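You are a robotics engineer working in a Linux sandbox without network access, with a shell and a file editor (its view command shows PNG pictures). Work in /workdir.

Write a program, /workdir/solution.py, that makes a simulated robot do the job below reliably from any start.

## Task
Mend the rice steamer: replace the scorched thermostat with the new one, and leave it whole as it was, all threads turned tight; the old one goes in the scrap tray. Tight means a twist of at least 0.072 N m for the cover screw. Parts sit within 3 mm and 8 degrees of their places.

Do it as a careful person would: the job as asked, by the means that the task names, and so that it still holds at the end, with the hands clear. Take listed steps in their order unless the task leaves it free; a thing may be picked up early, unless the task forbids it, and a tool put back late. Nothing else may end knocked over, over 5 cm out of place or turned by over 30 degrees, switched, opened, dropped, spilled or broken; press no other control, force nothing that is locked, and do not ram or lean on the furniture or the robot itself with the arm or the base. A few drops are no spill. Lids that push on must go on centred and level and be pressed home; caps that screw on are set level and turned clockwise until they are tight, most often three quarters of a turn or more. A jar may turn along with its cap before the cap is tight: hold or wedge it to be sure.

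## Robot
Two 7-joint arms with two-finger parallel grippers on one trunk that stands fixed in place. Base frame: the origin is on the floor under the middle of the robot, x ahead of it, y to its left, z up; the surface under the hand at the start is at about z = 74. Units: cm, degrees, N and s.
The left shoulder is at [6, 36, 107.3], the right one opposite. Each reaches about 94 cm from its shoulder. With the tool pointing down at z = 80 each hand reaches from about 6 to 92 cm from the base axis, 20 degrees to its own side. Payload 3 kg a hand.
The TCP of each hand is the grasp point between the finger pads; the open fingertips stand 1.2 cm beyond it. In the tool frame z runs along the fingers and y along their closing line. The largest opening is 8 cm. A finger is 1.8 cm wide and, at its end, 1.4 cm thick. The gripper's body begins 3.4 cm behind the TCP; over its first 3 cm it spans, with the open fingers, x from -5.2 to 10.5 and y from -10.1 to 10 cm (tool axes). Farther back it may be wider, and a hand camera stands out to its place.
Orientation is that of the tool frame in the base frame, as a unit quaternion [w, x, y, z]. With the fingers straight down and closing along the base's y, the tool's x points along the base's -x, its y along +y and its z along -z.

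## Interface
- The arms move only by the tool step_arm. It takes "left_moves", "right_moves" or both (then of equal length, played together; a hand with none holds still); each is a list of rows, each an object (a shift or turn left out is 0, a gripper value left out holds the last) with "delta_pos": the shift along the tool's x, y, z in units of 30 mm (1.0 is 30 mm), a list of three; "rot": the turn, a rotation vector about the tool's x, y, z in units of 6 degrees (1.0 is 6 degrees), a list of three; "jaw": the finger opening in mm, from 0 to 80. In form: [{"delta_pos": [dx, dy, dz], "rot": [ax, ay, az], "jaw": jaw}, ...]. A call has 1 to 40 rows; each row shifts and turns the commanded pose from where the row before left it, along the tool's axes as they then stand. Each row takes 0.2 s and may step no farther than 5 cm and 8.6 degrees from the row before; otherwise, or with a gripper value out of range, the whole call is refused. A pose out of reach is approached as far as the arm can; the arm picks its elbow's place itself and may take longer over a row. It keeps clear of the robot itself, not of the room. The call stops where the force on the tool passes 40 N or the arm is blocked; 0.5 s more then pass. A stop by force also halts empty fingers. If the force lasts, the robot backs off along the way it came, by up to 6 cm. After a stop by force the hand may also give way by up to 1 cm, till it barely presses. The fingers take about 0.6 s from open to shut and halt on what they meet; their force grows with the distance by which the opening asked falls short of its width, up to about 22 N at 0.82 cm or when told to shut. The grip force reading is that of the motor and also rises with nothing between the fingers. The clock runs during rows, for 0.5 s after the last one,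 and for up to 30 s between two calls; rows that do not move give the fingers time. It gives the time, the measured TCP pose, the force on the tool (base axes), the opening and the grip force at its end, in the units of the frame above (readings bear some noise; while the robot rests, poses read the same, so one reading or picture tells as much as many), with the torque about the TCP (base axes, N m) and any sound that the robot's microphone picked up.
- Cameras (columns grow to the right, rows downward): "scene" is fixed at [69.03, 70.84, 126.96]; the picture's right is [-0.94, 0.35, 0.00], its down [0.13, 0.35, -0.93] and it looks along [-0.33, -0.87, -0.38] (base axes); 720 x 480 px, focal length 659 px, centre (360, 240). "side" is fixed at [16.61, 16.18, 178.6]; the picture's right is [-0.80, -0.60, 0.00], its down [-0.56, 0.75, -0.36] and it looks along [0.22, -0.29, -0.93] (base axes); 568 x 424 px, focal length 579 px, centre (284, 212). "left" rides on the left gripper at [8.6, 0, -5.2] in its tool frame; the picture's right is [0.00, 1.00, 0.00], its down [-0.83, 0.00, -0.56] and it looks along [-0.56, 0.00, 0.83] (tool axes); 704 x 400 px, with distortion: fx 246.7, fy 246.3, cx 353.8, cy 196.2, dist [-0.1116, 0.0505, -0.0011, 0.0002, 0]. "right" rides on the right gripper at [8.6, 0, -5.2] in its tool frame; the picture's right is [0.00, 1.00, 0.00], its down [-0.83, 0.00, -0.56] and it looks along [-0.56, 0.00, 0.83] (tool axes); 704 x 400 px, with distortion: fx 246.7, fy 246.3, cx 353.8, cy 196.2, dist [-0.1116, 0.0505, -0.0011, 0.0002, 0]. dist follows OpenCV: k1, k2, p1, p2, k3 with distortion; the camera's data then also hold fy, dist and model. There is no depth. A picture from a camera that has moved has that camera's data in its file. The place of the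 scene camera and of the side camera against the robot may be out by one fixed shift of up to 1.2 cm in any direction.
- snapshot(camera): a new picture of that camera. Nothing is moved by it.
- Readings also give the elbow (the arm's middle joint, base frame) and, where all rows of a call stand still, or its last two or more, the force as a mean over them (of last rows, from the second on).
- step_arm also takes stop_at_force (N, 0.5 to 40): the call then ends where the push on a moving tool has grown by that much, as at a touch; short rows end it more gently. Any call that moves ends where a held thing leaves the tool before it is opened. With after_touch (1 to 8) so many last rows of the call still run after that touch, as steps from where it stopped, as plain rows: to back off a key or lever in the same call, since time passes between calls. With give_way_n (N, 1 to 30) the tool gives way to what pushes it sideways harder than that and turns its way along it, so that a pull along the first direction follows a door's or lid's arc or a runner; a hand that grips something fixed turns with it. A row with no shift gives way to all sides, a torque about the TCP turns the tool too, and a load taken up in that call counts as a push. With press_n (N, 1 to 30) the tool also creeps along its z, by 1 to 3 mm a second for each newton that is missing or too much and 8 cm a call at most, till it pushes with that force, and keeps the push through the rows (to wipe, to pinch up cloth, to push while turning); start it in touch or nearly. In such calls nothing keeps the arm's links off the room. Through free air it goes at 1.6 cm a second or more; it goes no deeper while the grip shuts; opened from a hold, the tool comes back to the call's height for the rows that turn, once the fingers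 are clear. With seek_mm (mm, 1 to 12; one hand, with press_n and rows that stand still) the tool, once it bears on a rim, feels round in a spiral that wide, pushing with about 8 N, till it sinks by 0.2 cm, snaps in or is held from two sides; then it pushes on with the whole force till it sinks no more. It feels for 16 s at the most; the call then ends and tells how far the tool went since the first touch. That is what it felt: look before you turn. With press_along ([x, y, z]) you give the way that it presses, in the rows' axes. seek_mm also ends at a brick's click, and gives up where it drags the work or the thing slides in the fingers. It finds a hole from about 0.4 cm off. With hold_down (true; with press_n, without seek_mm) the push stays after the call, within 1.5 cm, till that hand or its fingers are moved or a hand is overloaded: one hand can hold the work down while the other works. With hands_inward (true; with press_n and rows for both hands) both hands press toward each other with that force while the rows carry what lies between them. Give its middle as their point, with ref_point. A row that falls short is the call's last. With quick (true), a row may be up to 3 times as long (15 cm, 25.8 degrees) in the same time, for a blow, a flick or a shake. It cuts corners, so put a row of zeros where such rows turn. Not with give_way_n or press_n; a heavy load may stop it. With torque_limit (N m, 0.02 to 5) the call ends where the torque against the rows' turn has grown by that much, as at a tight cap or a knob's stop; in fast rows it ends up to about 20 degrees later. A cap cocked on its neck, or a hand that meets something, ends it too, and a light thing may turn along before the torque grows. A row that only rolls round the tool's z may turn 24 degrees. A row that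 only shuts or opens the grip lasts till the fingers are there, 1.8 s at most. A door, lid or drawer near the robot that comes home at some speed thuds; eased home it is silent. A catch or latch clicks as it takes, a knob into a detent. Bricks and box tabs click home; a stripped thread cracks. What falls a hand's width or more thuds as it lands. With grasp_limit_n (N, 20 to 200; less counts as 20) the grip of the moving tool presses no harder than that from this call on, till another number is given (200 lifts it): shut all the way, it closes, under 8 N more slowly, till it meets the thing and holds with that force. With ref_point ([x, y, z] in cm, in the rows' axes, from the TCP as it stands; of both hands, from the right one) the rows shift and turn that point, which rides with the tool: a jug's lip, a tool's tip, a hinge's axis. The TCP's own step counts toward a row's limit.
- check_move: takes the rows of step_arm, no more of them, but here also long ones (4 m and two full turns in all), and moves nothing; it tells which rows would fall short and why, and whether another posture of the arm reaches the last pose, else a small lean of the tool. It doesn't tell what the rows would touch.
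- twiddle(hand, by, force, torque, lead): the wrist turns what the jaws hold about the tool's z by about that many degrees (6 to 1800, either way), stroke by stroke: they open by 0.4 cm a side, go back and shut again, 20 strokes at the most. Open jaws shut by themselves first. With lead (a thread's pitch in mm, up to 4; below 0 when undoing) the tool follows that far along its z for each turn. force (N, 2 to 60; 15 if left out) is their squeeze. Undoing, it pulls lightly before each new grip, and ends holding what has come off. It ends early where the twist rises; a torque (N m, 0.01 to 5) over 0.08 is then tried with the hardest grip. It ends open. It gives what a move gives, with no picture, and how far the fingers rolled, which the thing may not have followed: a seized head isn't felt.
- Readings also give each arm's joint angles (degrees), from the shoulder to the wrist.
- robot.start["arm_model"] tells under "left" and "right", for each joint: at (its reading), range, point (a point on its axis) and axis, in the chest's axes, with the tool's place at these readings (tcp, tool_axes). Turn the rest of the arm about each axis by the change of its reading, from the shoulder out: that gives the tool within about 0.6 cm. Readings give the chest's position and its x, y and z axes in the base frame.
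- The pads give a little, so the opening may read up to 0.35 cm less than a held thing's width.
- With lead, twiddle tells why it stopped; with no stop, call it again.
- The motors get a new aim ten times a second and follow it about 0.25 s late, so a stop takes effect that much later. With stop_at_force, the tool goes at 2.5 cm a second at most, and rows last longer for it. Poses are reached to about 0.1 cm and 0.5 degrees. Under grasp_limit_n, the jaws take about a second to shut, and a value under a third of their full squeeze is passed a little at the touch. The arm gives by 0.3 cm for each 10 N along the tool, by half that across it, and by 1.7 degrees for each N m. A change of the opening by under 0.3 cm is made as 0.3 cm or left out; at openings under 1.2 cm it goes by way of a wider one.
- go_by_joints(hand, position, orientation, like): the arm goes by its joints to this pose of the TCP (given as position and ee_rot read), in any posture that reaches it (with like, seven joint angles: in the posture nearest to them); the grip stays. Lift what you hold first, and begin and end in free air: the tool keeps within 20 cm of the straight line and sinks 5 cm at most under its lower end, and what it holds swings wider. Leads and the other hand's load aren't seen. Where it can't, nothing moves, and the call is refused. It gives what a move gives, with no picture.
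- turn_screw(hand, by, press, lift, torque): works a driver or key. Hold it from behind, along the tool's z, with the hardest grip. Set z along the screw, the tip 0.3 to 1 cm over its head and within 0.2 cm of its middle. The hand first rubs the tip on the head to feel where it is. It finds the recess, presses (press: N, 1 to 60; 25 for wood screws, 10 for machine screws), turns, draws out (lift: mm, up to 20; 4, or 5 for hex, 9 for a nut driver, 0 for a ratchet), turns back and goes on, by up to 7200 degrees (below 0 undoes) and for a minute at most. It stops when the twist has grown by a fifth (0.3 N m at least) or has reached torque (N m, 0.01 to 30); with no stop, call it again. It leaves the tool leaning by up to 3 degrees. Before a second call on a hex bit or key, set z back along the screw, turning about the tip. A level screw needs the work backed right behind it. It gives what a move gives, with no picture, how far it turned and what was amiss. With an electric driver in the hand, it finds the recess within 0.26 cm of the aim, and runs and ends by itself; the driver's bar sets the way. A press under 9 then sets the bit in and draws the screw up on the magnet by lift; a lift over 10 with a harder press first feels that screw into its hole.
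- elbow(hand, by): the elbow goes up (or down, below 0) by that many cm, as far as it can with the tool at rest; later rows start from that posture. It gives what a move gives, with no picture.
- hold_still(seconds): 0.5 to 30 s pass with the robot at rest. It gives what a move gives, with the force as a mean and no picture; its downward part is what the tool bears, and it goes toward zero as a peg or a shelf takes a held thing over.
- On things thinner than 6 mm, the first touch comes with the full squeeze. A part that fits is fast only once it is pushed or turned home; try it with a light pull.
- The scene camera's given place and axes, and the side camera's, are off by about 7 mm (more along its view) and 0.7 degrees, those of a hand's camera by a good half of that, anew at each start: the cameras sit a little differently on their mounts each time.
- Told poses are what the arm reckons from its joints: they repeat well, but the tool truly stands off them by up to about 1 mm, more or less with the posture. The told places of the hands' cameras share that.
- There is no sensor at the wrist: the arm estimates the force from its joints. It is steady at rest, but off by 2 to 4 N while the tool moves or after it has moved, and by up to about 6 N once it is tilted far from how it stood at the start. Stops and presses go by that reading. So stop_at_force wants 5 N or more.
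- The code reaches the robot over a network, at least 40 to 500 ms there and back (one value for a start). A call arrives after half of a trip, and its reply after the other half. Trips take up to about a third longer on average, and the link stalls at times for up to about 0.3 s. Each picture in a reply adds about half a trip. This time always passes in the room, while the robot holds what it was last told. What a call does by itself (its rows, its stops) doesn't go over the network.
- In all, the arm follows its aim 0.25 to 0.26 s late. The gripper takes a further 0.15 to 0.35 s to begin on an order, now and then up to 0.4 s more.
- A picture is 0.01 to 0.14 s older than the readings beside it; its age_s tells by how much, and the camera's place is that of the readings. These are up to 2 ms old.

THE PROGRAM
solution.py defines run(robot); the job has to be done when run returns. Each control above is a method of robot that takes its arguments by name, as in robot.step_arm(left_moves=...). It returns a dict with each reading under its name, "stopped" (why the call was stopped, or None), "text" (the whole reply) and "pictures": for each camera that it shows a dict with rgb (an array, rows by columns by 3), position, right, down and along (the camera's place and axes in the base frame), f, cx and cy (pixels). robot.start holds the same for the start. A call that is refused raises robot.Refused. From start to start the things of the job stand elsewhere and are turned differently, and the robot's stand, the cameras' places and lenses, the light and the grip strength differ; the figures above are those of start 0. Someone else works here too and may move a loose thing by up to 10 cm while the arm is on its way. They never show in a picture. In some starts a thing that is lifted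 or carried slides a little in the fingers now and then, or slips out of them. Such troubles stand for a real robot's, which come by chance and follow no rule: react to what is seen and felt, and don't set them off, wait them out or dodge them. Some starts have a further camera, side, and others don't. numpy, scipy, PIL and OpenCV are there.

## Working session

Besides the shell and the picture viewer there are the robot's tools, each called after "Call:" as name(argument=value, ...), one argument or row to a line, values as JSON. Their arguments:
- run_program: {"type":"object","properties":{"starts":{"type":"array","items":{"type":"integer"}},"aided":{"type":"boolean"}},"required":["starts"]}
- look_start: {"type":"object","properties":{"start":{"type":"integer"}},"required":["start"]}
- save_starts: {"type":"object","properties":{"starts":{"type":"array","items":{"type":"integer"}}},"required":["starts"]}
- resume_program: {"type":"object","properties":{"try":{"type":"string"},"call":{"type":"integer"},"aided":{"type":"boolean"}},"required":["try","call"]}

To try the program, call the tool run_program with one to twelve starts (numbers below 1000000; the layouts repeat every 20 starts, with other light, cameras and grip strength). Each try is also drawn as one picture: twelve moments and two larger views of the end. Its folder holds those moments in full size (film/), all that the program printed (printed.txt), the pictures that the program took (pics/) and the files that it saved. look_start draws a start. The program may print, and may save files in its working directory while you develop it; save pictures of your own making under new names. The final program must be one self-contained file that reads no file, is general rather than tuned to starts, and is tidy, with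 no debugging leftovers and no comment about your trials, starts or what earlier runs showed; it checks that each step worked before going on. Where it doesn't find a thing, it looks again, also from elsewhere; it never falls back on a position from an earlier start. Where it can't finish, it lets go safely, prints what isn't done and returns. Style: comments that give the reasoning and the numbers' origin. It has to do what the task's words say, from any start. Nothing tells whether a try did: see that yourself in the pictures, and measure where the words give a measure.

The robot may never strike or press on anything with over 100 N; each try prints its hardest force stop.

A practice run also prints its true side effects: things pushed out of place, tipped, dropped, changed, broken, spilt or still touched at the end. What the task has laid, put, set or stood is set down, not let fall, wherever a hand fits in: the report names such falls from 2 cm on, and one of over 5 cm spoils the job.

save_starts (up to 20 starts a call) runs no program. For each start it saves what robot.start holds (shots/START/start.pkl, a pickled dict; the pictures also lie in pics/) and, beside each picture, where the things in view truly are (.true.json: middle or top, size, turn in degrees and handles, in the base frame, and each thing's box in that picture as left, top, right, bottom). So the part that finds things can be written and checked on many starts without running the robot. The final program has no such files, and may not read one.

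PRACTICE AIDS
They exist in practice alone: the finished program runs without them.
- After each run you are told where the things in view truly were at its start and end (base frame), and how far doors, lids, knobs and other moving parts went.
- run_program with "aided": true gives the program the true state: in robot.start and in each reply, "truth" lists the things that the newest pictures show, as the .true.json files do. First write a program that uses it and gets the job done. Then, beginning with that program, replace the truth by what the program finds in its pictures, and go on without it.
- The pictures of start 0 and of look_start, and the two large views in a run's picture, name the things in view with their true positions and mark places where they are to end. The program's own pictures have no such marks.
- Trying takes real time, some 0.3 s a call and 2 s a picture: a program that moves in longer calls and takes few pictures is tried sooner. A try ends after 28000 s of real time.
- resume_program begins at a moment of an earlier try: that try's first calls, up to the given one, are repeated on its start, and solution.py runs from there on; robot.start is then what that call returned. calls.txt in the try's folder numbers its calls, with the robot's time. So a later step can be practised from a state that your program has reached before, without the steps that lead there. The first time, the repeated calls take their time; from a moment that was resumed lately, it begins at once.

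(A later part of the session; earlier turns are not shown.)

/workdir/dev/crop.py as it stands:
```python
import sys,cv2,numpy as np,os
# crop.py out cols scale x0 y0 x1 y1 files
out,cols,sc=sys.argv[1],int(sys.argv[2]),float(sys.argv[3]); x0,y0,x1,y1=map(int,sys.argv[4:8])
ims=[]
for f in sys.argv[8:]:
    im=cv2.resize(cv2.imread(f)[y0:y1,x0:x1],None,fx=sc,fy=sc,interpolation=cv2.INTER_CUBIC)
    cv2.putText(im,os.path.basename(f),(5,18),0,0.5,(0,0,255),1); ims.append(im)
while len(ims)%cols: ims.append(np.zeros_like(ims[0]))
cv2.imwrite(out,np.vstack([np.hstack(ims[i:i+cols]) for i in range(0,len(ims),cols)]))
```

Call:
resume_program(
  try="runs/011_start0",
  call=82,
  aided=true,
)

```text
start 0: the program ran to its end; ended at 492 s after 67 calls; force stops 0; side effects: none; picture: runs/016_start0/film.png
truly, at the start (base frame, cm): new thermostat middle [55.3, -11.5, 77.1], turned 156.0 degrees; rice steamer bottom cover middle [47.8, 8.5, 90.7], turned -90.0 degrees; cover screw middle [47.8, 16.1, 89.9], turned -90.0 degrees; cover screw middle [47.8, 0.9, 89.9], turned -90.0 degrees; scrap top [37.8, -17.0, 75.6], turned -90.0 degrees; upturned rice steamer middle [46.7, 8.5, 82.9], turned -90.0 degrees; rice steamer job board middle [44.8, 8.5, 75.1], turned -90.0 degrees; rice steamer leaflet middle [75.2, -21.4, 87.3], turned -86.0 degrees; scrap tray middle [37.8, -17.0, 76.6], turned -90.0 degrees; stubby screwdriver middle [31.8, 0.0, 76.8], turned -90.0 degrees
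truly, at the end (base frame, cm): new thermostat middle [55.3, -11.5, 77.1], turned 156.0 degrees; thermostat spring middle [55.4, -11.5, 77.6], turned -90.0 degrees; switch lever middle [49.5, -21.0, 75.8], turned -90.0 degrees; rice steamer bottom cover middle [50.3, 32.0, 77.1], turned -90.0 degrees; cover screw middle [50.3, 39.7, 76.3], turned 154.0 degrees; scorched thermostat middle [38.1, -17.1, 77.5], turned -90.0 degrees; scrap top [37.8, -17.0, 75.6], turned -90.0 degrees; upturned rice steamer middle [46.7, 8.7, 82.9], turned -90.0 degrees; rice steamer job board middle [44.8, 8.5, 75.1], turned -90.0 degrees; stubby screwdriver middle [31.8, 0.0, 76.8], turned -90.0 degrees; scrap tray middle [37.8, -17.0, 76.6], turned -90.0 degrees; rice steamer leaflet middle [75.2, -21.4, 87.3], turned -86.0 degrees
    [43.87, 8.71, 89.64] [0.7, 0.2, 2.7] open 1.4 0.5 [('switch le', [44.4, 8.7, 88.8], -90.0, 0)] stopped in row 20 (right hand): the forc
    [43.79, 8.75, 89.75] [1.4, 1.1, 1.7] open 0.55 22.4 [('switch le', [44.4, 8.8, 88.8], -90.0, 0)] 
    [43.75, 8.76, 92.01] [0.1, 0.7, -0.8] open 0.55 22.0 [('thermosta', [47.7, 8.7, 87.6], -90.0, 0), ('switch le', [44.4, 8.8, 91.1], -90.0, 0)] 
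    [48.91, -21.04, 76.72] [0.2, 0.5, 1.2] open 0.55 22.2 [('switch le', [49.5, -21.0, 75.8], -90.0, 0)] stopped in row 8 (right hand): the force
    [49.0, -20.99, 81.96] [0.1, 0.6, -0.2] open 2.03 0.1 [('switch le', [49.5, -21.0, 75.8], -90.0, 0)] 
    [47.74, 8.72, 88.23] [-0.9, 0.2, 0.9] open 3.04 0.1 [('thermosta', [47.7, 8.7, 87.6], -90.0, 0)] stopped in row 18 (right hand): the forc
    [47.68, 8.73, 88.37] [-0.4, 0.0, 0.4] open 2.38 12.9 [('thermosta', [47.7, 8.7, 87.6], -90.0, 0)] 
    [47.67, 8.67, 91.94] [0.1, 1.0, -0.8] open 2.38 13.2 [('thermosta', [47.7, 8.7, 91.2], -90.0, 0), ('scorched ', [47.8, 8.7, 87.1], -91.0, 0)] 
    [55.33, -11.49, 78.36] [0.1, -0.2, 1.5] open 2.38 13.1 [('new therm', [55.3, -11.5, 77.1], 156.0, 0), ('thermosta', [55.4, -11.5, 77.6], -90.0, 0)] stopped in row 16 (right hand): the forc
    [55.3, -11.46, 83.04] [-0.2, 1.7, 0.4] open 3.47 0.1 [('new therm', [55.3, -11.5, 77.1], 156.0, 0), ('thermosta', [55.4, -11.5, 77.6], -90.0, 0)] 
    [47.76, 8.71, 87.43] [0.4, 0.6, 3.3] open 4.6 0.1 [('scorched ', [47.8, 8.7, 87.1], -91.0, 0)] stopped in row 22 (right hand): the forc
    [47.61, 8.7, 87.54] [0.3, 0.9, 1.7] open 3.71 21.7 [('scorched ', [47.8, 8.7, 87.2], -91.0, 0)] 
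    [47.72, 8.7, 87.74] [-3.0, -0.8, -0.6] open 3.71 21.3 [('scorched ', [47.9, 8.7, 87.3], -91.0, 1)] 
    [47.73, 8.7, 88.28] [0.8, -1.0, -0.8] open 3.71 22.2 [('scorched ', [47.8, 8.7, 87.9], -91.0, 0)] 
    [47.71, 8.66, 88.91] [0.7, 1.1, -1.1] open 3.71 21.6 [('scorched ', [47.9, 8.7, 88.5], -91.0, 0)] 
    [37.92, -17.07, 77.94] [0.1, 0.9, 1.0] open 3.71 22.5 [('scorched ', [38.1, -17.1, 77.6], -90.0, 0)] stopped in row 13 (right hand): the forc
```

```bash
cd /workdir; head -5 runs/016_start0/printed.txt; cd runs/016_start0/pics; ls *right.png | wc -l;  python3 /workdir/dev/crop.py /tmp/a.png 7 1.25 240 110 465 370 $(ls *right.png)
```

```text
    [43.87, 8.71, 89.64] [0.7, 0.2, 2.7] open 1.4 0.5 [('switch le', [44.4, 8.7, 88.8], -90.0, 0)] stopped in row 20 (right hand): the forc
    [43.79, 8.75, 89.75] [1.4, 1.1, 1.7] open 0.55 22.4 [('switch le', [44.4, 8.8, 88.8], -90.0, 0)] 
    [43.75, 8.76, 92.01] [0.1, 0.7, -0.8] open 0.55 22.0 [('thermosta', [47.7, 8.7, 87.6], -90.0, 0), ('switch le', [44.4, 8.8, 91.1], -90.0, 0)] 
    [48.91, -21.04, 76.72] [0.2, 0.5, 1.2] open 0.55 22.2 [('switch le', [49.5, -21.0, 75.8], -90.0, 0)] stopped in row 8 (right hand): the force
    [49.0, -20.99, 81.96] [0.1, 0.6, -0.2] open 2.03 0.1 [('switch le', [49.5, -21.0, 75.8], -90.0, 0)] 
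19
```

View /tmp/a.png

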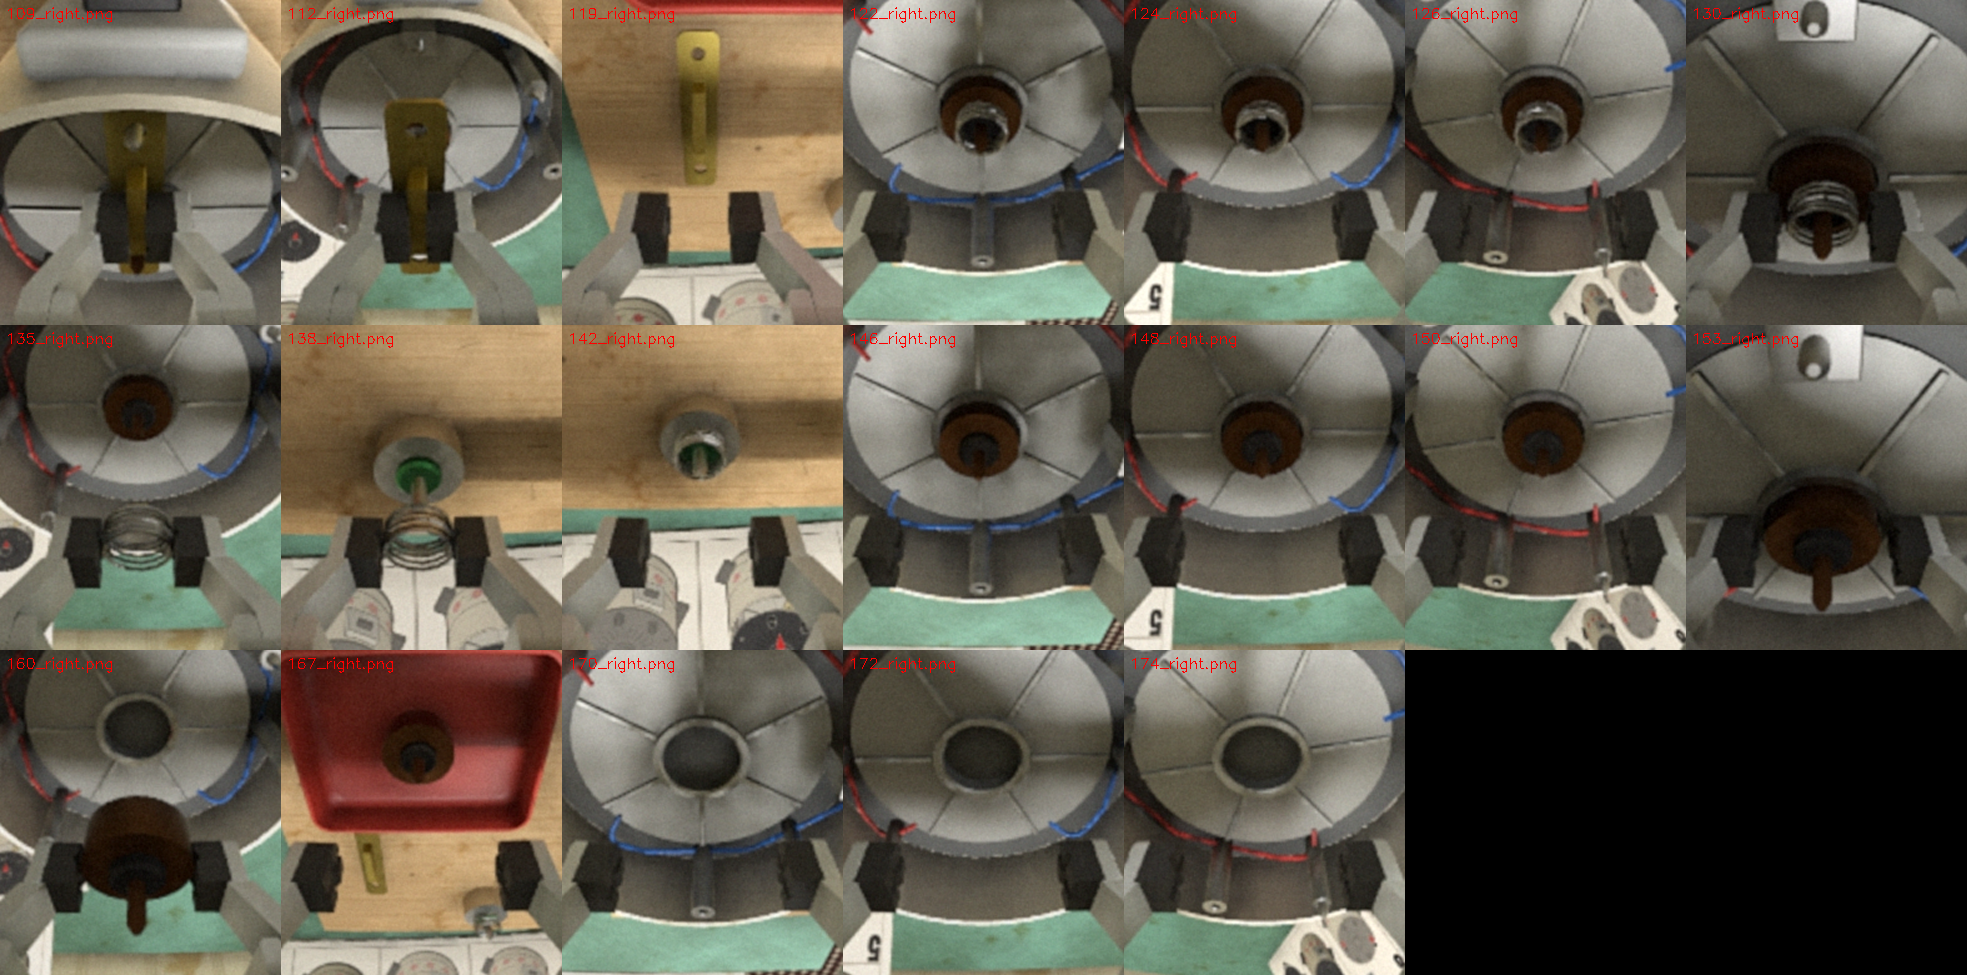

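```bash
cd /workdir; ls; ls dev runs; cat dev/lib0.py; cat dev/cam.py; cat solution.py | tail -80
```

```text
dev
pics
runs
shots
solution.py
start0
dev:
cam.py
crop.py
lib0.py
mont.py

runs:
002_start0
003_start0
004_start0
005_start0
006_start0
007_start0
008_start0
009_start0
010_start0
011_start0
012_start0
013_start0
014_start0
015_start0
016_start0
import numpy as np, cv2, pickle
from scipy.spatial.transform import Rotation as Rot
DOWN=np.array([[-1.,0,0],[0,1,0],[0,0,-1]])
def rz(a): return Rot.from_euler('z',a,degrees=True).as_matrix()
def ry(a): return Rot.from_euler('y',a,degrees=True).as_matrix()
def rx(a): return Rot.from_euler('x',a,degrees=True).as_matrix()
def qmat(q): return Rot.from_quat([q[1],q[2],q[3],q[0]]).as_matrix()
def matq(R):
    q=Rot.from_matrix(R).as_quat(); return [float(q[3]),float(q[0]),float(q[1]),float(q[2])]
class Bot:
    def __init__(s,robot):
        s.r=robot; s.last=robot.start; s.n=0
    def pose(s,h):
        return np.array(s.last[h+'_position'],float),qmat(s.last[h+'_ee_rot'])
    def rows(s,h,p,R,step=4.0,turn=8.0,start=None):
        p0,R0=start or s.pose(h)
        rv=Rot.from_matrix(R0.T@R).as_rotvec(degrees=True)
        n=max(1,int(np.ceil(max(np.linalg.norm(p-p0)/step,np.linalg.norm(rv)/turn))))
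        out=[];Rc=R0
        for i in range(n):
            out.append({'delta_pos':(Rc.T@(p-p0)/n/3).tolist(),'rot':(rv/n/6).tolist()})
            Rc=Rc@Rot.from_rotvec(rv/n,degrees=True).as_matrix()
        return out
    def step(s,h,rows,**kw):
        for i in range(0,len(rows),40):
            s.last=s.r.step_arm(**{h+'_moves':rows[i:i+40]},**kw)
            if s.last['stopped']: print('STOP',s.last['stopped']); break
        return s.last
    def go(s,h,p,R=None,jaw=None,step=4.0,turn=8.0,**kw):
        p=np.array(p,float)
        if R is None: R=s.pose(h)[1]
        rows=s.rows(h,p,R,step,turn)
        if jaw is not None: rows[0]['jaw']=jaw
        r=s.step(h,rows,**kw)
        p1,R1=s.pose(h)
        print(h,'go',p.round(2),'err',(p1-p).round(2),round(np.degrees(Rot.from_matrix(R1.T@R).magnitude()),2),'F',r[h+'_wrist_force'],'J',r[h+'_joint angles'],'t',r['time_s'])
        return r
    def snap(s,cam,name=None):
        r=s.r.snapshot(camera=cam)
        pic=r['pictures'][cam]
        if name: pickle.dump({'pic':pic,'state':{k:v for k,v in s.last.items() if k!='pictures'},'truth':r.get('truth')},open(name+'.pkl','wb'))
        return pic
def cam_pose(pos,R):
    return np.array(pos,float)-R@np.array([8.6,0,-5.2])
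def show(r,h,extra=True):
    skip=('left_','right_','chest','left joints','right joints','time_s')
    print('   t',r['time_s'],r[h+'_position'],'F',r[h+'_wrist_force'],'T',r[h+'_torque'],'open',r[h+'_opening'],'grip',r[h+'_grasp_force'],'J7',r[h+'_joint angles'][6],'|',' ; '.join(l for l in r['text'].split('\n') if not l.startswith(skip)))
def truth(r,*names):
    for t in r.get('truth') or []:
        if any(n in t['name'] for n in names): print('      TRUE',t['name'],t.get('centre'),t.get('size'),'yaw',t.get('yaw'),'tilt',t.get('tilt'),t.get('foot_top_z'))
def settle(b,h,p,R,n=2):
    for i in range(n):
        b.step(h,b.rows(h,np.array(p,float),R))
    p1,R1=b.pose(h); print('   settle',h,(p1-p).round(2),round(np.degrees(Rot.from_matrix(R1.T@R).magnitude()),2))
import numpy as np, cv2, json
def load(path):
    d=json.load(open(path[:-4]+'.json')); d['rgb']=cv2.imread(path)[:,:,::-1].copy(); return d
def project(pic,P):
    P=np.asarray(P,float)-np.array(pic['position'])
    z=P@np.array(pic['along']); x=P@np.array(pic['right'])/z; y=P@np.array(pic['down'])/z
    if 'dist' in pic:
        k1,k2,p1,p2,k3=pic['dist']; r2=x*x+y*y; g=1+r2*(k1+r2*(k2+r2*k3))
        x,y=x*g+2*p1*x*y+p2*(r2+2*x*x), y*g+p1*(r2+2*y*y)+2*p2*x*y
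    return np.stack([pic['cx']+pic['f']*x,pic['cy']+pic.get('fy',pic['f'])*y],-1)
def ray(pic,uv):
    K=np.array([[pic['f'],0,pic['cx']],[0,pic.get('fy',pic['f']),pic['cy']],[0,0,1]])
    n=cv2.undistortPointsIter(np.array(uv,float).reshape(-1,1,2),K,np.array(pic.get('dist',[0]*5),float),None,None,(3,50,1e-7)).reshape(-1,2)
    d=n[:,:1]*np.array(pic['right'])+n[:,1:]*np.array(pic['down'])+np.array(pic['along'])
    return d/np.linalg.norm(d,axis=1,keepdims=True)
def hit(pic,uv,z):
    d=ray(pic,uv); o=np.array(pic['position']); return o+d*((z-o[2])/d[:,2:])
def ortho(pic,c,half,z,res,grid=1):
    hx,hy=half if hasattr(half,'__len__') else (half,half)
    xs=c[0]+hx-np.arange(int(2*hx/res))*res; ys=c[1]+hy-np.arange(int(2*hy/res))*res
    X,Y=np.meshgrid(xs,ys,indexing='ij')
    uv=project(pic,np.stack([X,Y,np.full_like(X,z)],-1)).astype(np.float32)
    im=cv2.remap(pic['rgb'],uv[...,0],uv[...,1],cv2.INTER_CUBIC)[:,:,::-1].copy()
    if grid:
        for x in np.arange(np.ceil(xs[-1]/grid)*grid,xs[0],grid):
            v=int(round((xs[0]-x)/res)); cv2.line(im,(0,v),(8,v),(255,0,0)); cv2.putText(im,'%g'%x,(10,v+4),0,0.35,(255,0,0))
            for y in np.arange(np.ceil(ys[-1]/grid)*grid,ys[0],grid):
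                u=int(round((ys[0]-y)/res)); cv2.circle(im,(u,v),1,(255,0,0),-1)
        for y in np.arange(np.ceil(ys[-1]/grid)*grid,ys[0],grid):
            u=int(round((ys[0]-y)/res)); cv2.line(im,(u,0),(u,8),(255,0,0)); cv2.putText(im,'%g'%y,(u-6,18),0,0.35,(255,0,0))
    return im
def ry(a): return Rot.from_euler('y',a,degrees=True).as_matrix()
def rx(a): return Rot.from_euler('x',a,degrees=True).as_matrix()
def qmat(q): return Rot.from_quat([q[1],q[2],q[3],q[0]]).as_matrix()
def matq(R):
    q=Rot.from_matrix(R).as_quat(); return [float(q[3]),float(q[0]),float(q[1]),float(q[2])]
class Bot:
    def __init__(s,robot):
        s.r=robot; s.last=robot.start; s.n=0
    def pose(s,h):
        return np.array(s.last[h+'_position'],float),qmat(s.last[h+'_ee_rot'])
    def rows(s,h,p,R,step=4.0,turn=8.0,start=None):
        p0,R0=start or s.pose(h)
        rv=Rot.from_matrix(R0.T@R).as_rotvec(degrees=True)
        n=max(1,int(np.ceil(max(np.linalg.norm(p-p0)/step,np.linalg.norm(rv)/turn))))
        out=[];Rc=R0
        for i in range(n):
            out.append({'delta_pos':(Rc.T@(p-p0)/n/3).tolist(),'rot':(rv/n/6).tolist()})
            Rc=Rc@Rot.from_rotvec(rv/n,degrees=True).as_matrix()
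        return out
    def step(s,h,rows,**kw):
        for i in range(0,len(rows),40):
            s.last=s.r.step_arm(**{h+'_moves':rows[i:i+40]},**kw)
            if s.last['stopped']: break
        return s.last
    def go(s,h,p,R=None,jaw=None,step=4.0,turn=8.0,**kw):
        p=np.array(p,float)
        if R is None: R=s.pose(h)[1]
        rows=s.rows(h,p,R,step,turn)
        if jaw is not None: rows[0]['jaw']=jaw
        r=s.step(h,rows,**kw)
        p1,R1=s.pose(h)
        print(h,'go',p.round(2),'err',(p1-p).round(2),round(np.degrees(Rot.from_matrix(R1.T@R).magnitude()),2),'F',r[h+'_wrist_force'],'J',r[h+'_joint angles'],'t',r['time_s'])
        return r
    def snap(s,cam,name=None):
        r=s.r.snapshot(camera=cam)
        pic=r['pictures'][cam]
        if name: pickle.dump({'pic':pic,'state':{k:v for k,v in s.last.items() if k!='pictures'},'truth':r.get('truth')},open(name+'.pkl','wb'))
        return pic
def cam_pose(pos,R):
    return np.array(pos,float)-R@np.array([8.6,0,-5.2])
def show(r,h,extra=True):
    skip=('left_','right_','chest','left joints','right joints','time_s')
    print('   t',r['time_s'],r[h+'_position'],'F',r[h+'_wrist_force'],'T',r[h+'_torque'],'open',r[h+'_opening'],'grip',r[h+'_grasp_force'],'J7',r[h+'_joint angles'][6],'|',' ; '.join(l for l in r['text'].split('\n') if not l.startswith(skip)))
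def truth(r,*names):
    for t in r.get('truth') or []:
        if any(n in t['name'] for n in names): print('      TRUE',t['name'],t.get('centre'),t.get('size'),'yaw',t.get('yaw'),'tilt',t.get('tilt'),t.get('foot_top_z'))
def settle(b,h,p,R,n=2):
    for i in range(n):
        b.step(h,b.rows(h,np.array(p,float),R))
    p1,R1=b.pose(h); print('   settle',h,(p1-p).round(2),round(np.degrees(Rot.from_matrix(R1.T@R).magnitude()),2))
def run(robot):
    b=Bot(robot); h='right'
    def tr(r,*n): print('   ',r[h+'_position'],r[h+'_wrist_force'],'open',r[h+'_opening'],r[h+'_grasp_force'],[(t['name'][:9],t['centre'],t['yaw'],t['tilt']) for t in r['truth'] if any(k in t['name'] for k in n)],(r['stopped'] or '')[:40])
    def go(p,R=DOWN,**kw):
        rows=b.rows(h,np.array(p,float),R,kw.pop('step',4))
        if 'jaw' in kw: rows[0]['jaw']=kw.pop('jaw')
        return b.step(h,rows,**kw)
    def views(c,z=93):
        for a in (90,0,-70):
            go([c[0],c[1],z],rz(a)@DOWN); b.snap(h)
        go([c[0],c[1],z])
    go([43.8,8.7,95],jaw=14)
    go([43.8,8.7,89],step=0.3,stop_at_force=5); tr(b.last,'lever')
    p,_=b.pose(h); go([43.8,8.7,p[2]+0.1]); b.step(h,[{'jaw':0},{}]); tr(b.last,'lever'); b.snap(h)
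    go([43.8,8.7,92],step=0.2); tr(b.last,'lever','spring'); go([43.8,8.7,96]); b.snap(h)
    go([49,-21,96]); go([49,-21,78]); go([49,-21,75.5],step=0.2,stop_at_force=5); tr(b.last,'lever'); b.step(h,[{'jaw':20},{}])
    go([49,-21,82]); tr(b.last,'lever'); b.snap(h); go([49,-21,97],jaw=50)
    views([47.7,8.7])
    go([47.7,8.7,86.8],step=0.3,jaw=30,stop_at_force=5); tr(b.last,'spring'); b.snap(h)
    p,_=b.pose(h); go([47.7,8.7,p[2]+0.15]); b.step(h,[{'jaw':19},{},{}]); tr(b.last,'spring')
    go([47.7,8.7,92],step=0.2); tr(b.last,'spring','scorched'); go([47.7,8.7,96]); b.snap(h)
    go([55.3,-11.5,96]); go([55.3,-11.5,81]); b.snap(h); go([55.3,-11.5,77.5],step=0.2,stop_at_force=5); tr(b.last,'spring','new'); b.step(h,[{'jaw':35},{}])
    go([55.3,-11.5,83]); tr(b.last,'spring','new'); b.snap(h); go([55.3,-11.5,97],jaw=55)
    views([47.7,8.7])
    go([47.7,8.7,86],step=0.3,jaw=46,stop_at_force=5); tr(b.last,'scorched'); b.snap(h)
    p,_=b.pose(h); go([47.7,8.7,p[2]+0.1]); b.step(h,[{'jaw':0},{},{}]); tr(b.last,'scorched')
    for dz in (0.4,0.8,1.5): go([47.7,8.7,p[2]+dz],step=0.2); tr(b.last,'scorched')
    go([47.7,8.7,96]); b.snap(h)
    go([37.8,-17,96]); go([37.8,-17,80]); go([37.8,-17,76],step=0.2,stop_at_force=5); tr(b.last,'scorched'); b.step(h,[{'jaw':55},{}])
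    go([37.8,-17,85]); b.snap(h); go([37.8,-17,97]); views([47.7,8.7])
```

```bash
cd /workdir; cat shots/0/pics/000_left.true.json | head -150; cat shots/0/pics/000_left.json; ls shots/0/pics
```

```text
{"time_s": 0.0, "things": [{"name": "new thermostat", "centre": [55.3, -11.5, 77.1], "size": [3.8, 3.8, 3.9], "yaw": 156.0, "tilt": 0, "foot_top_z": [75.2, 79.1]}, {"name": "rice steamer bottom cover", "centre": [47.8, 8.5, 90.7], "size": [18.4, 18.4, 1.8], "yaw": -90.0, "tilt": 0, "foot_top_z": [89.8, 91.6], "box": [-6, -88, 278, 186]}, {"name": "cover screw", "centre": [47.8, 16.1, 89.9], "size": [0.9, 0.9, 1.2], "yaw": -90.0, "tilt": 0, "foot_top_z": [89.3, 90.5], "box": [248, 90, 260, 102]}, {"name": "cover screw", "centre": [47.8, 0.9, 89.9], "size": [0.9, 0.9, 1.2], "yaw": -90.0, "tilt": 0, "foot_top_z": [89.3, 90.5], "box": [76, 92, 93, 103]}, {"name": "scrap", "top": [37.8, -17.0, 75.6], "size": [12.4, 10.4], "yaw": -90.0}, {"name": "upturned rice steamer", "centre": [46.7, 8.5, 82.9], "size": [22.4, 20.7, 15.4], "yaw": -90.0, "tilt": 0, "foot_top_z": [75.2, 90.6], "box": [44, -120, 317, 157]}, {"name": "rice steamer job board", "centre": [44.8, 8.5, 75.1], "size": [72.0, 34.0, 2.2], "yaw": -90.0, "tilt": 0, "foot_top_z": [74.0, 76.2], "box": [-1691, -1124, 608, 164]}, {"name": "rice steamer leaflet", "centre": [75.2, -21.4, 87.3], "size": [42.0, 19.3, 26.5], "yaw": -86.0, "tilt": 0, "foot_top_z": [74.0, 100.5], "box": [-591, 164, 248, 551]}, {"name": "scrap tray", "centre": [37.8, -17.0, 76.6], "size": [13.0, 11.0, 2.8], "yaw": -90.0, "tilt": 0, "foot_top_z": [75.2, 78.0], "box": [-885, -547, 37, 28]}, {"name": "stubby screwdriver", "centre": [31.8, 0.0, 76.8], "size": [9.5, 3.6, 3.3], "yaw": -90.0, "tilt": 0, "foot_top_z": [75.2, 78.5], "handles": [[31.8, 2.6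, 76.8]], "box": [-42, -253, 150, -91]}]}{"position": [42.87, 24.51, 112.64], "right": [-0.001, 1.0, -0.0004], "down": [0.8267, 0.001, 0.5627], "along": [0.5627, 0.0003, -0.8267], "f": 246.7, "cx": 353.8, "cy": 196.2, "fy": 246.3, "dist": [-0.1116, 0.0505, -0.0011, 0.0002, 0], "model": "radial", "age_s": 0.05}000_left.json
000_left.png
000_left.true.json
000_right.json
000_right.png
000_right.true.json
000_scene.json
000_scene.png
000_scene.true.json
000_side.json
000_side.png
000_side.true.json
```

View /workdir/start0/pics/000_scene.png

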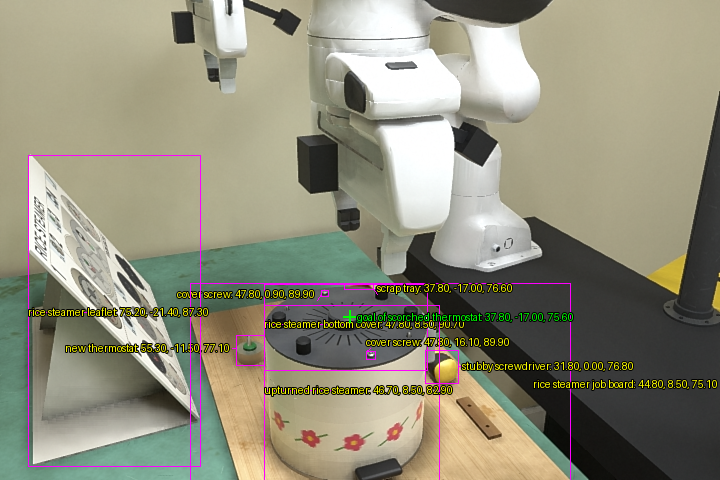

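View /workdir/start0/pics/000_side.png

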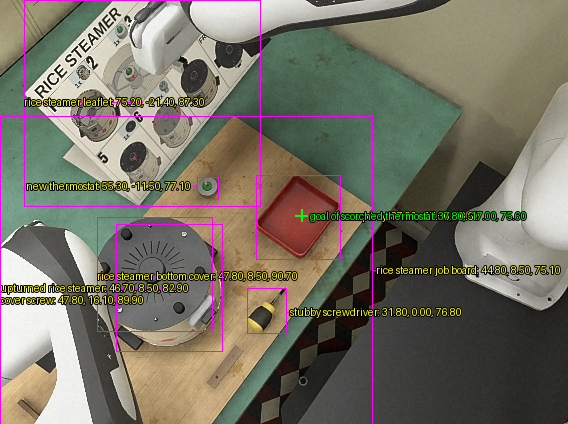

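```bash
cd /workdir; for r in 011 012 013 014 015 016; do echo == $r; ls runs/${r}_start0 runs/${r}_start0/pics | tr '\n' ' '; echo; done; cat runs/012_start0/calls.txt | head -40; cat dev/mont.py dev/crop.py
```

```text
== 011
runs/011_start0: calls.txt film film.png pics printed.txt solution.py  runs/011_start0/pics: 083_side.json 083_side.png 088_left.json 088_left.png 090_right.json 090_right.png 092_right.json 092_right.png 095_right.json 095_right.png 098_right.json 098_right.png 100_right.json 100_right.png 
== 012
runs/012_start0: calls.txt film film.png pics printed.txt solution.py  runs/012_start0/pics: 000_left.json 000_left.png 000_right.json 000_right.png 000_scene.json 000_scene.png 000_side.json 000_side.png 003_right.json 003_right.png 010_right.json 010_right.png 014_left.json 014_left.png 016_left.json 016_left.png 018_left.json 018_left.png 019_scene.json 019_scene.png 020_side.json 020_side.png 025_left.json 025_left.png 029_left.json 029_left.png 033_left.json 033_left.png 
== 013
runs/013_start0: calls.txt film film.png pics printed.txt solution.py  runs/013_start0/pics: 035_left.json 035_left.png 
== 014
runs/014_start0: calls.txt film film.png pics printed.txt solution.py  runs/014_start0/pics: 036_left.json 036_left.png 039_left.json 039_left.png 042_left.json 042_left.png 056_left.json 056_left.png 
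== 015
runs/015_start0: calls.txt film film.png pics printed.txt solution.py  runs/015_start0/pics: 108_right.json 108_right.png 112_right.json 112_right.png 
== 016
runs/016_start0: calls.txt film film.png pics printed.txt solution.py  runs/016_start0/pics: 109_right.json 109_right.png 112_right.json 112_right.png 119_right.json 119_right.png 122_right.json 122_right.png 124_right.json 124_right.png 126_right.json 126_right.png 130_right.json 130_right.png 135_right.json 135_right.png 138_right.json 138_right.png 142_right.json 142_right.png 146_right.json 146_right.png 148_right.json 148_right.png 150_right.json 150_right.png 153_right.json 153_right.png 160_right.json 160_right.png 167_right.json 167_right.png 170_right.json 170_right.png 172_right.json 172_right.png 174_right.json 174_right.png 
1 3.1 s step_arm
2 4.9 s step_arm
3 5.2 s snapshot
4 7.2 s step_arm
5 8.1 s step_arm
6 9.8 s step_arm
7 13.1 s step_arm
8 13.3 s snapshot
9 15.4 s step_arm
10 18.7 s step_arm
11 18.9 s snapshot
12 20.1 s step_arm
13 20.4 s snapshot
14 22.2 s step_arm
15 22.4 s snapshot
16 22.7 s snapshot
17 23.0 s snapshot
18 25.2 s step_arm
19 26.7 s step_arm
20 28.0 s step_arm
21 28.2 s snapshot
22 31.6 s step_arm
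23 35.0 s step_arm
24 35.2 s snapshot
25 36.4 s step_arm
26 37.3 s step_arm
27 38.2 s step_arm
28 38.5 s snapshot
import sys,cv2,numpy as np,os
# usage: mont.py out cols scale rot files...
out,cols,sc,rot=sys.argv[1],int(sys.argv[2]),float(sys.argv[3]),int(sys.argv[4])
ims=[]
for f in sys.argv[5:]:
    im=cv2.imread(f)
    if rot: im=im[::-1,::-1].copy()
    im=cv2.resize(im,None,fx=sc,fy=sc,interpolation=cv2.INTER_CUBIC if sc>1 else cv2.INTER_AREA)
    cv2.putText(im,os.path.basename(f),(5,18),0,0.6,(0,0,255),2)
    ims.append(im)
H=max(i.shape[0] for i in ims);W=max(i.shape[1] for i in ims)
ims=[cv2.copyMakeBorder(i,0,H-i.shape[0],0,W-i.shape[1],0) for i in ims]
while len(ims)%cols: ims.append(np.zeros_like(ims[0]))
cv2.imwrite(out,np.vstack([np.hstack(ims[i:i+cols]) for i in range(0,len(ims),cols)]))
import sys,cv2,numpy as np,os
# crop.py out cols scale x0 y0 x1 y1 files
out,cols,sc=sys.argv[1],int(sys.argv[2]),float(sys.argv[3]); x0,y0,x1,y1=map(int,sys.argv[4:8])
ims=[]
for f in sys.argv[8:]:
    im=cv2.resize(cv2.imread(f)[y0:y1,x0:x1],None,fx=sc,fy=sc,interpolation=cv2.INTER_CUBIC)
    cv2.putText(im,os.path.basename(f),(5,18),0,0.5,(0,0,255),1); ims.append(im)
while len(ims)%cols: ims.append(np.zeros_like(ims[0]))
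cv2.imwrite(out,np.vstack([np.hstack(ims[i:i+cols]) for i in range(0,len(ims),cols)]))
```

```bash
cd /workdir; python dev/mont.py /tmp/m.png 2 1 0 runs/012_start0/pics/{003_right,010_right,014_left,018_left,025_left,029_left}.png; python dev/mont.py /tmp/m2.png 2 1 0 runs/016_start0/pics/{109,112,119,122,130,146}_right.png; cat runs/012_start0/solution.py | tail -45
```

```text
        if R is None: R=s.pose(h)[1]
        rows=s.rows(h,p,R,step,turn)
        if jaw is not None: rows[0]['jaw']=jaw
        r=s.step(h,rows,**kw)
        p1,R1=s.pose(h)
        print(h,'go',p.round(2),'err',(p1-p).round(2),round(np.degrees(Rot.from_matrix(R1.T@R).magnitude()),2),'F',r[h+'_wrist_force'],'J',r[h+'_joint angles'],'t',r['time_s'])
        return r
    def snap(s,cam,name=None):
        r=s.r.snapshot(camera=cam)
        pic=r['pictures'][cam]
        if name: pickle.dump({'pic':pic,'state':{k:v for k,v in s.last.items() if k!='pictures'},'truth':r.get('truth')},open(name+'.pkl','wb'))
        return pic
def cam_pose(pos,R):
    return np.array(pos,float)-R@np.array([8.6,0,-5.2])
def show(r,h,extra=True):
    skip=('left_','right_','chest','left joints','right joints','time_s')
    print('   t',r['time_s'],r[h+'_position'],'F',r[h+'_wrist_force'],'T',r[h+'_torque'],'open',r[h+'_opening'],'grip',r[h+'_grasp_force'],'J7',r[h+'_joint angles'][6],'|',' ; '.join(l for l in r['text'].split('\n') if not l.startswith(skip)))
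def truth(r,*names):
    for t in r.get('truth') or []:
        if any(n in t['name'] for n in names): print('      TRUE',t['name'],t.get('centre'),t.get('size'),'yaw',t.get('yaw'),'tilt',t.get('tilt'),t.get('foot_top_z'))
def settle(b,h,p,R,n=2):
    for i in range(n):
        b.step(h,b.rows(h,np.array(p,float),R))
    p1,R1=b.pose(h); print('   settle',h,(p1-p).round(2),round(np.degrees(Rot.from_matrix(R1.T@R).magnitude()),2))
def run(robot):
    b=Bot(robot)
    RA=rz(90)@DOWN
    b.go('right',[31.8,-2.6,100],RA,jaw=25)
    b.go('right',[31.8,-2.6,82],RA); b.snap('right')
    b.go('right',[31.8,-2.6,76.85],RA,step=1); settle(b,'right',[31.8,-2.6,76.85],RA,1)
    r=b.step('right',[{'jaw':0},{}]); show(r,'right'); truth(r,'driver')
    r=b.go('right',[31.8,-2.6,100],RA,step=2); truth(r,'driver'); b.snap('right')
    RA=rx(45)@RA; pa=np.array([45,0,108.])
    r=b.go('right',pa,RA); truth(r,'driver')
    RB=rx(-45)@rz(-90)@DOWN; d=RA[:,0]
    pb=pa-d*5.0
    b.go('left',pb-d*12,RB,jaw=55); b.snap('left')
    b.go('left',pb-d*5,RB); b.snap('left')
    b.go('left',pb,RB,step=1); b.snap('left'); b.snap('scene'); b.snap('side')
    r=b.step('left',[{'jaw':0},{}]); show(r,'left'); truth(r,'driver')
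    r=b.step('right',[{'jaw':30},{}]); truth(r,'driver')
    b.go('right',pa-RA[:,2]*8,RA); truth(b.last,'driver');  b.snap('left')
    b.go('right',[45,-25,112],DOWN)
    b.go('left',[47.8,16.1,104],DOWN); truth(b.last,'driver');  b.snap('left')
    b.go('left',[47.8,16.1,99],DOWN); settle(b,'left',[47.8,16.1,99],DOWN); truth(b.last,'driver');  b.snap('left')
```

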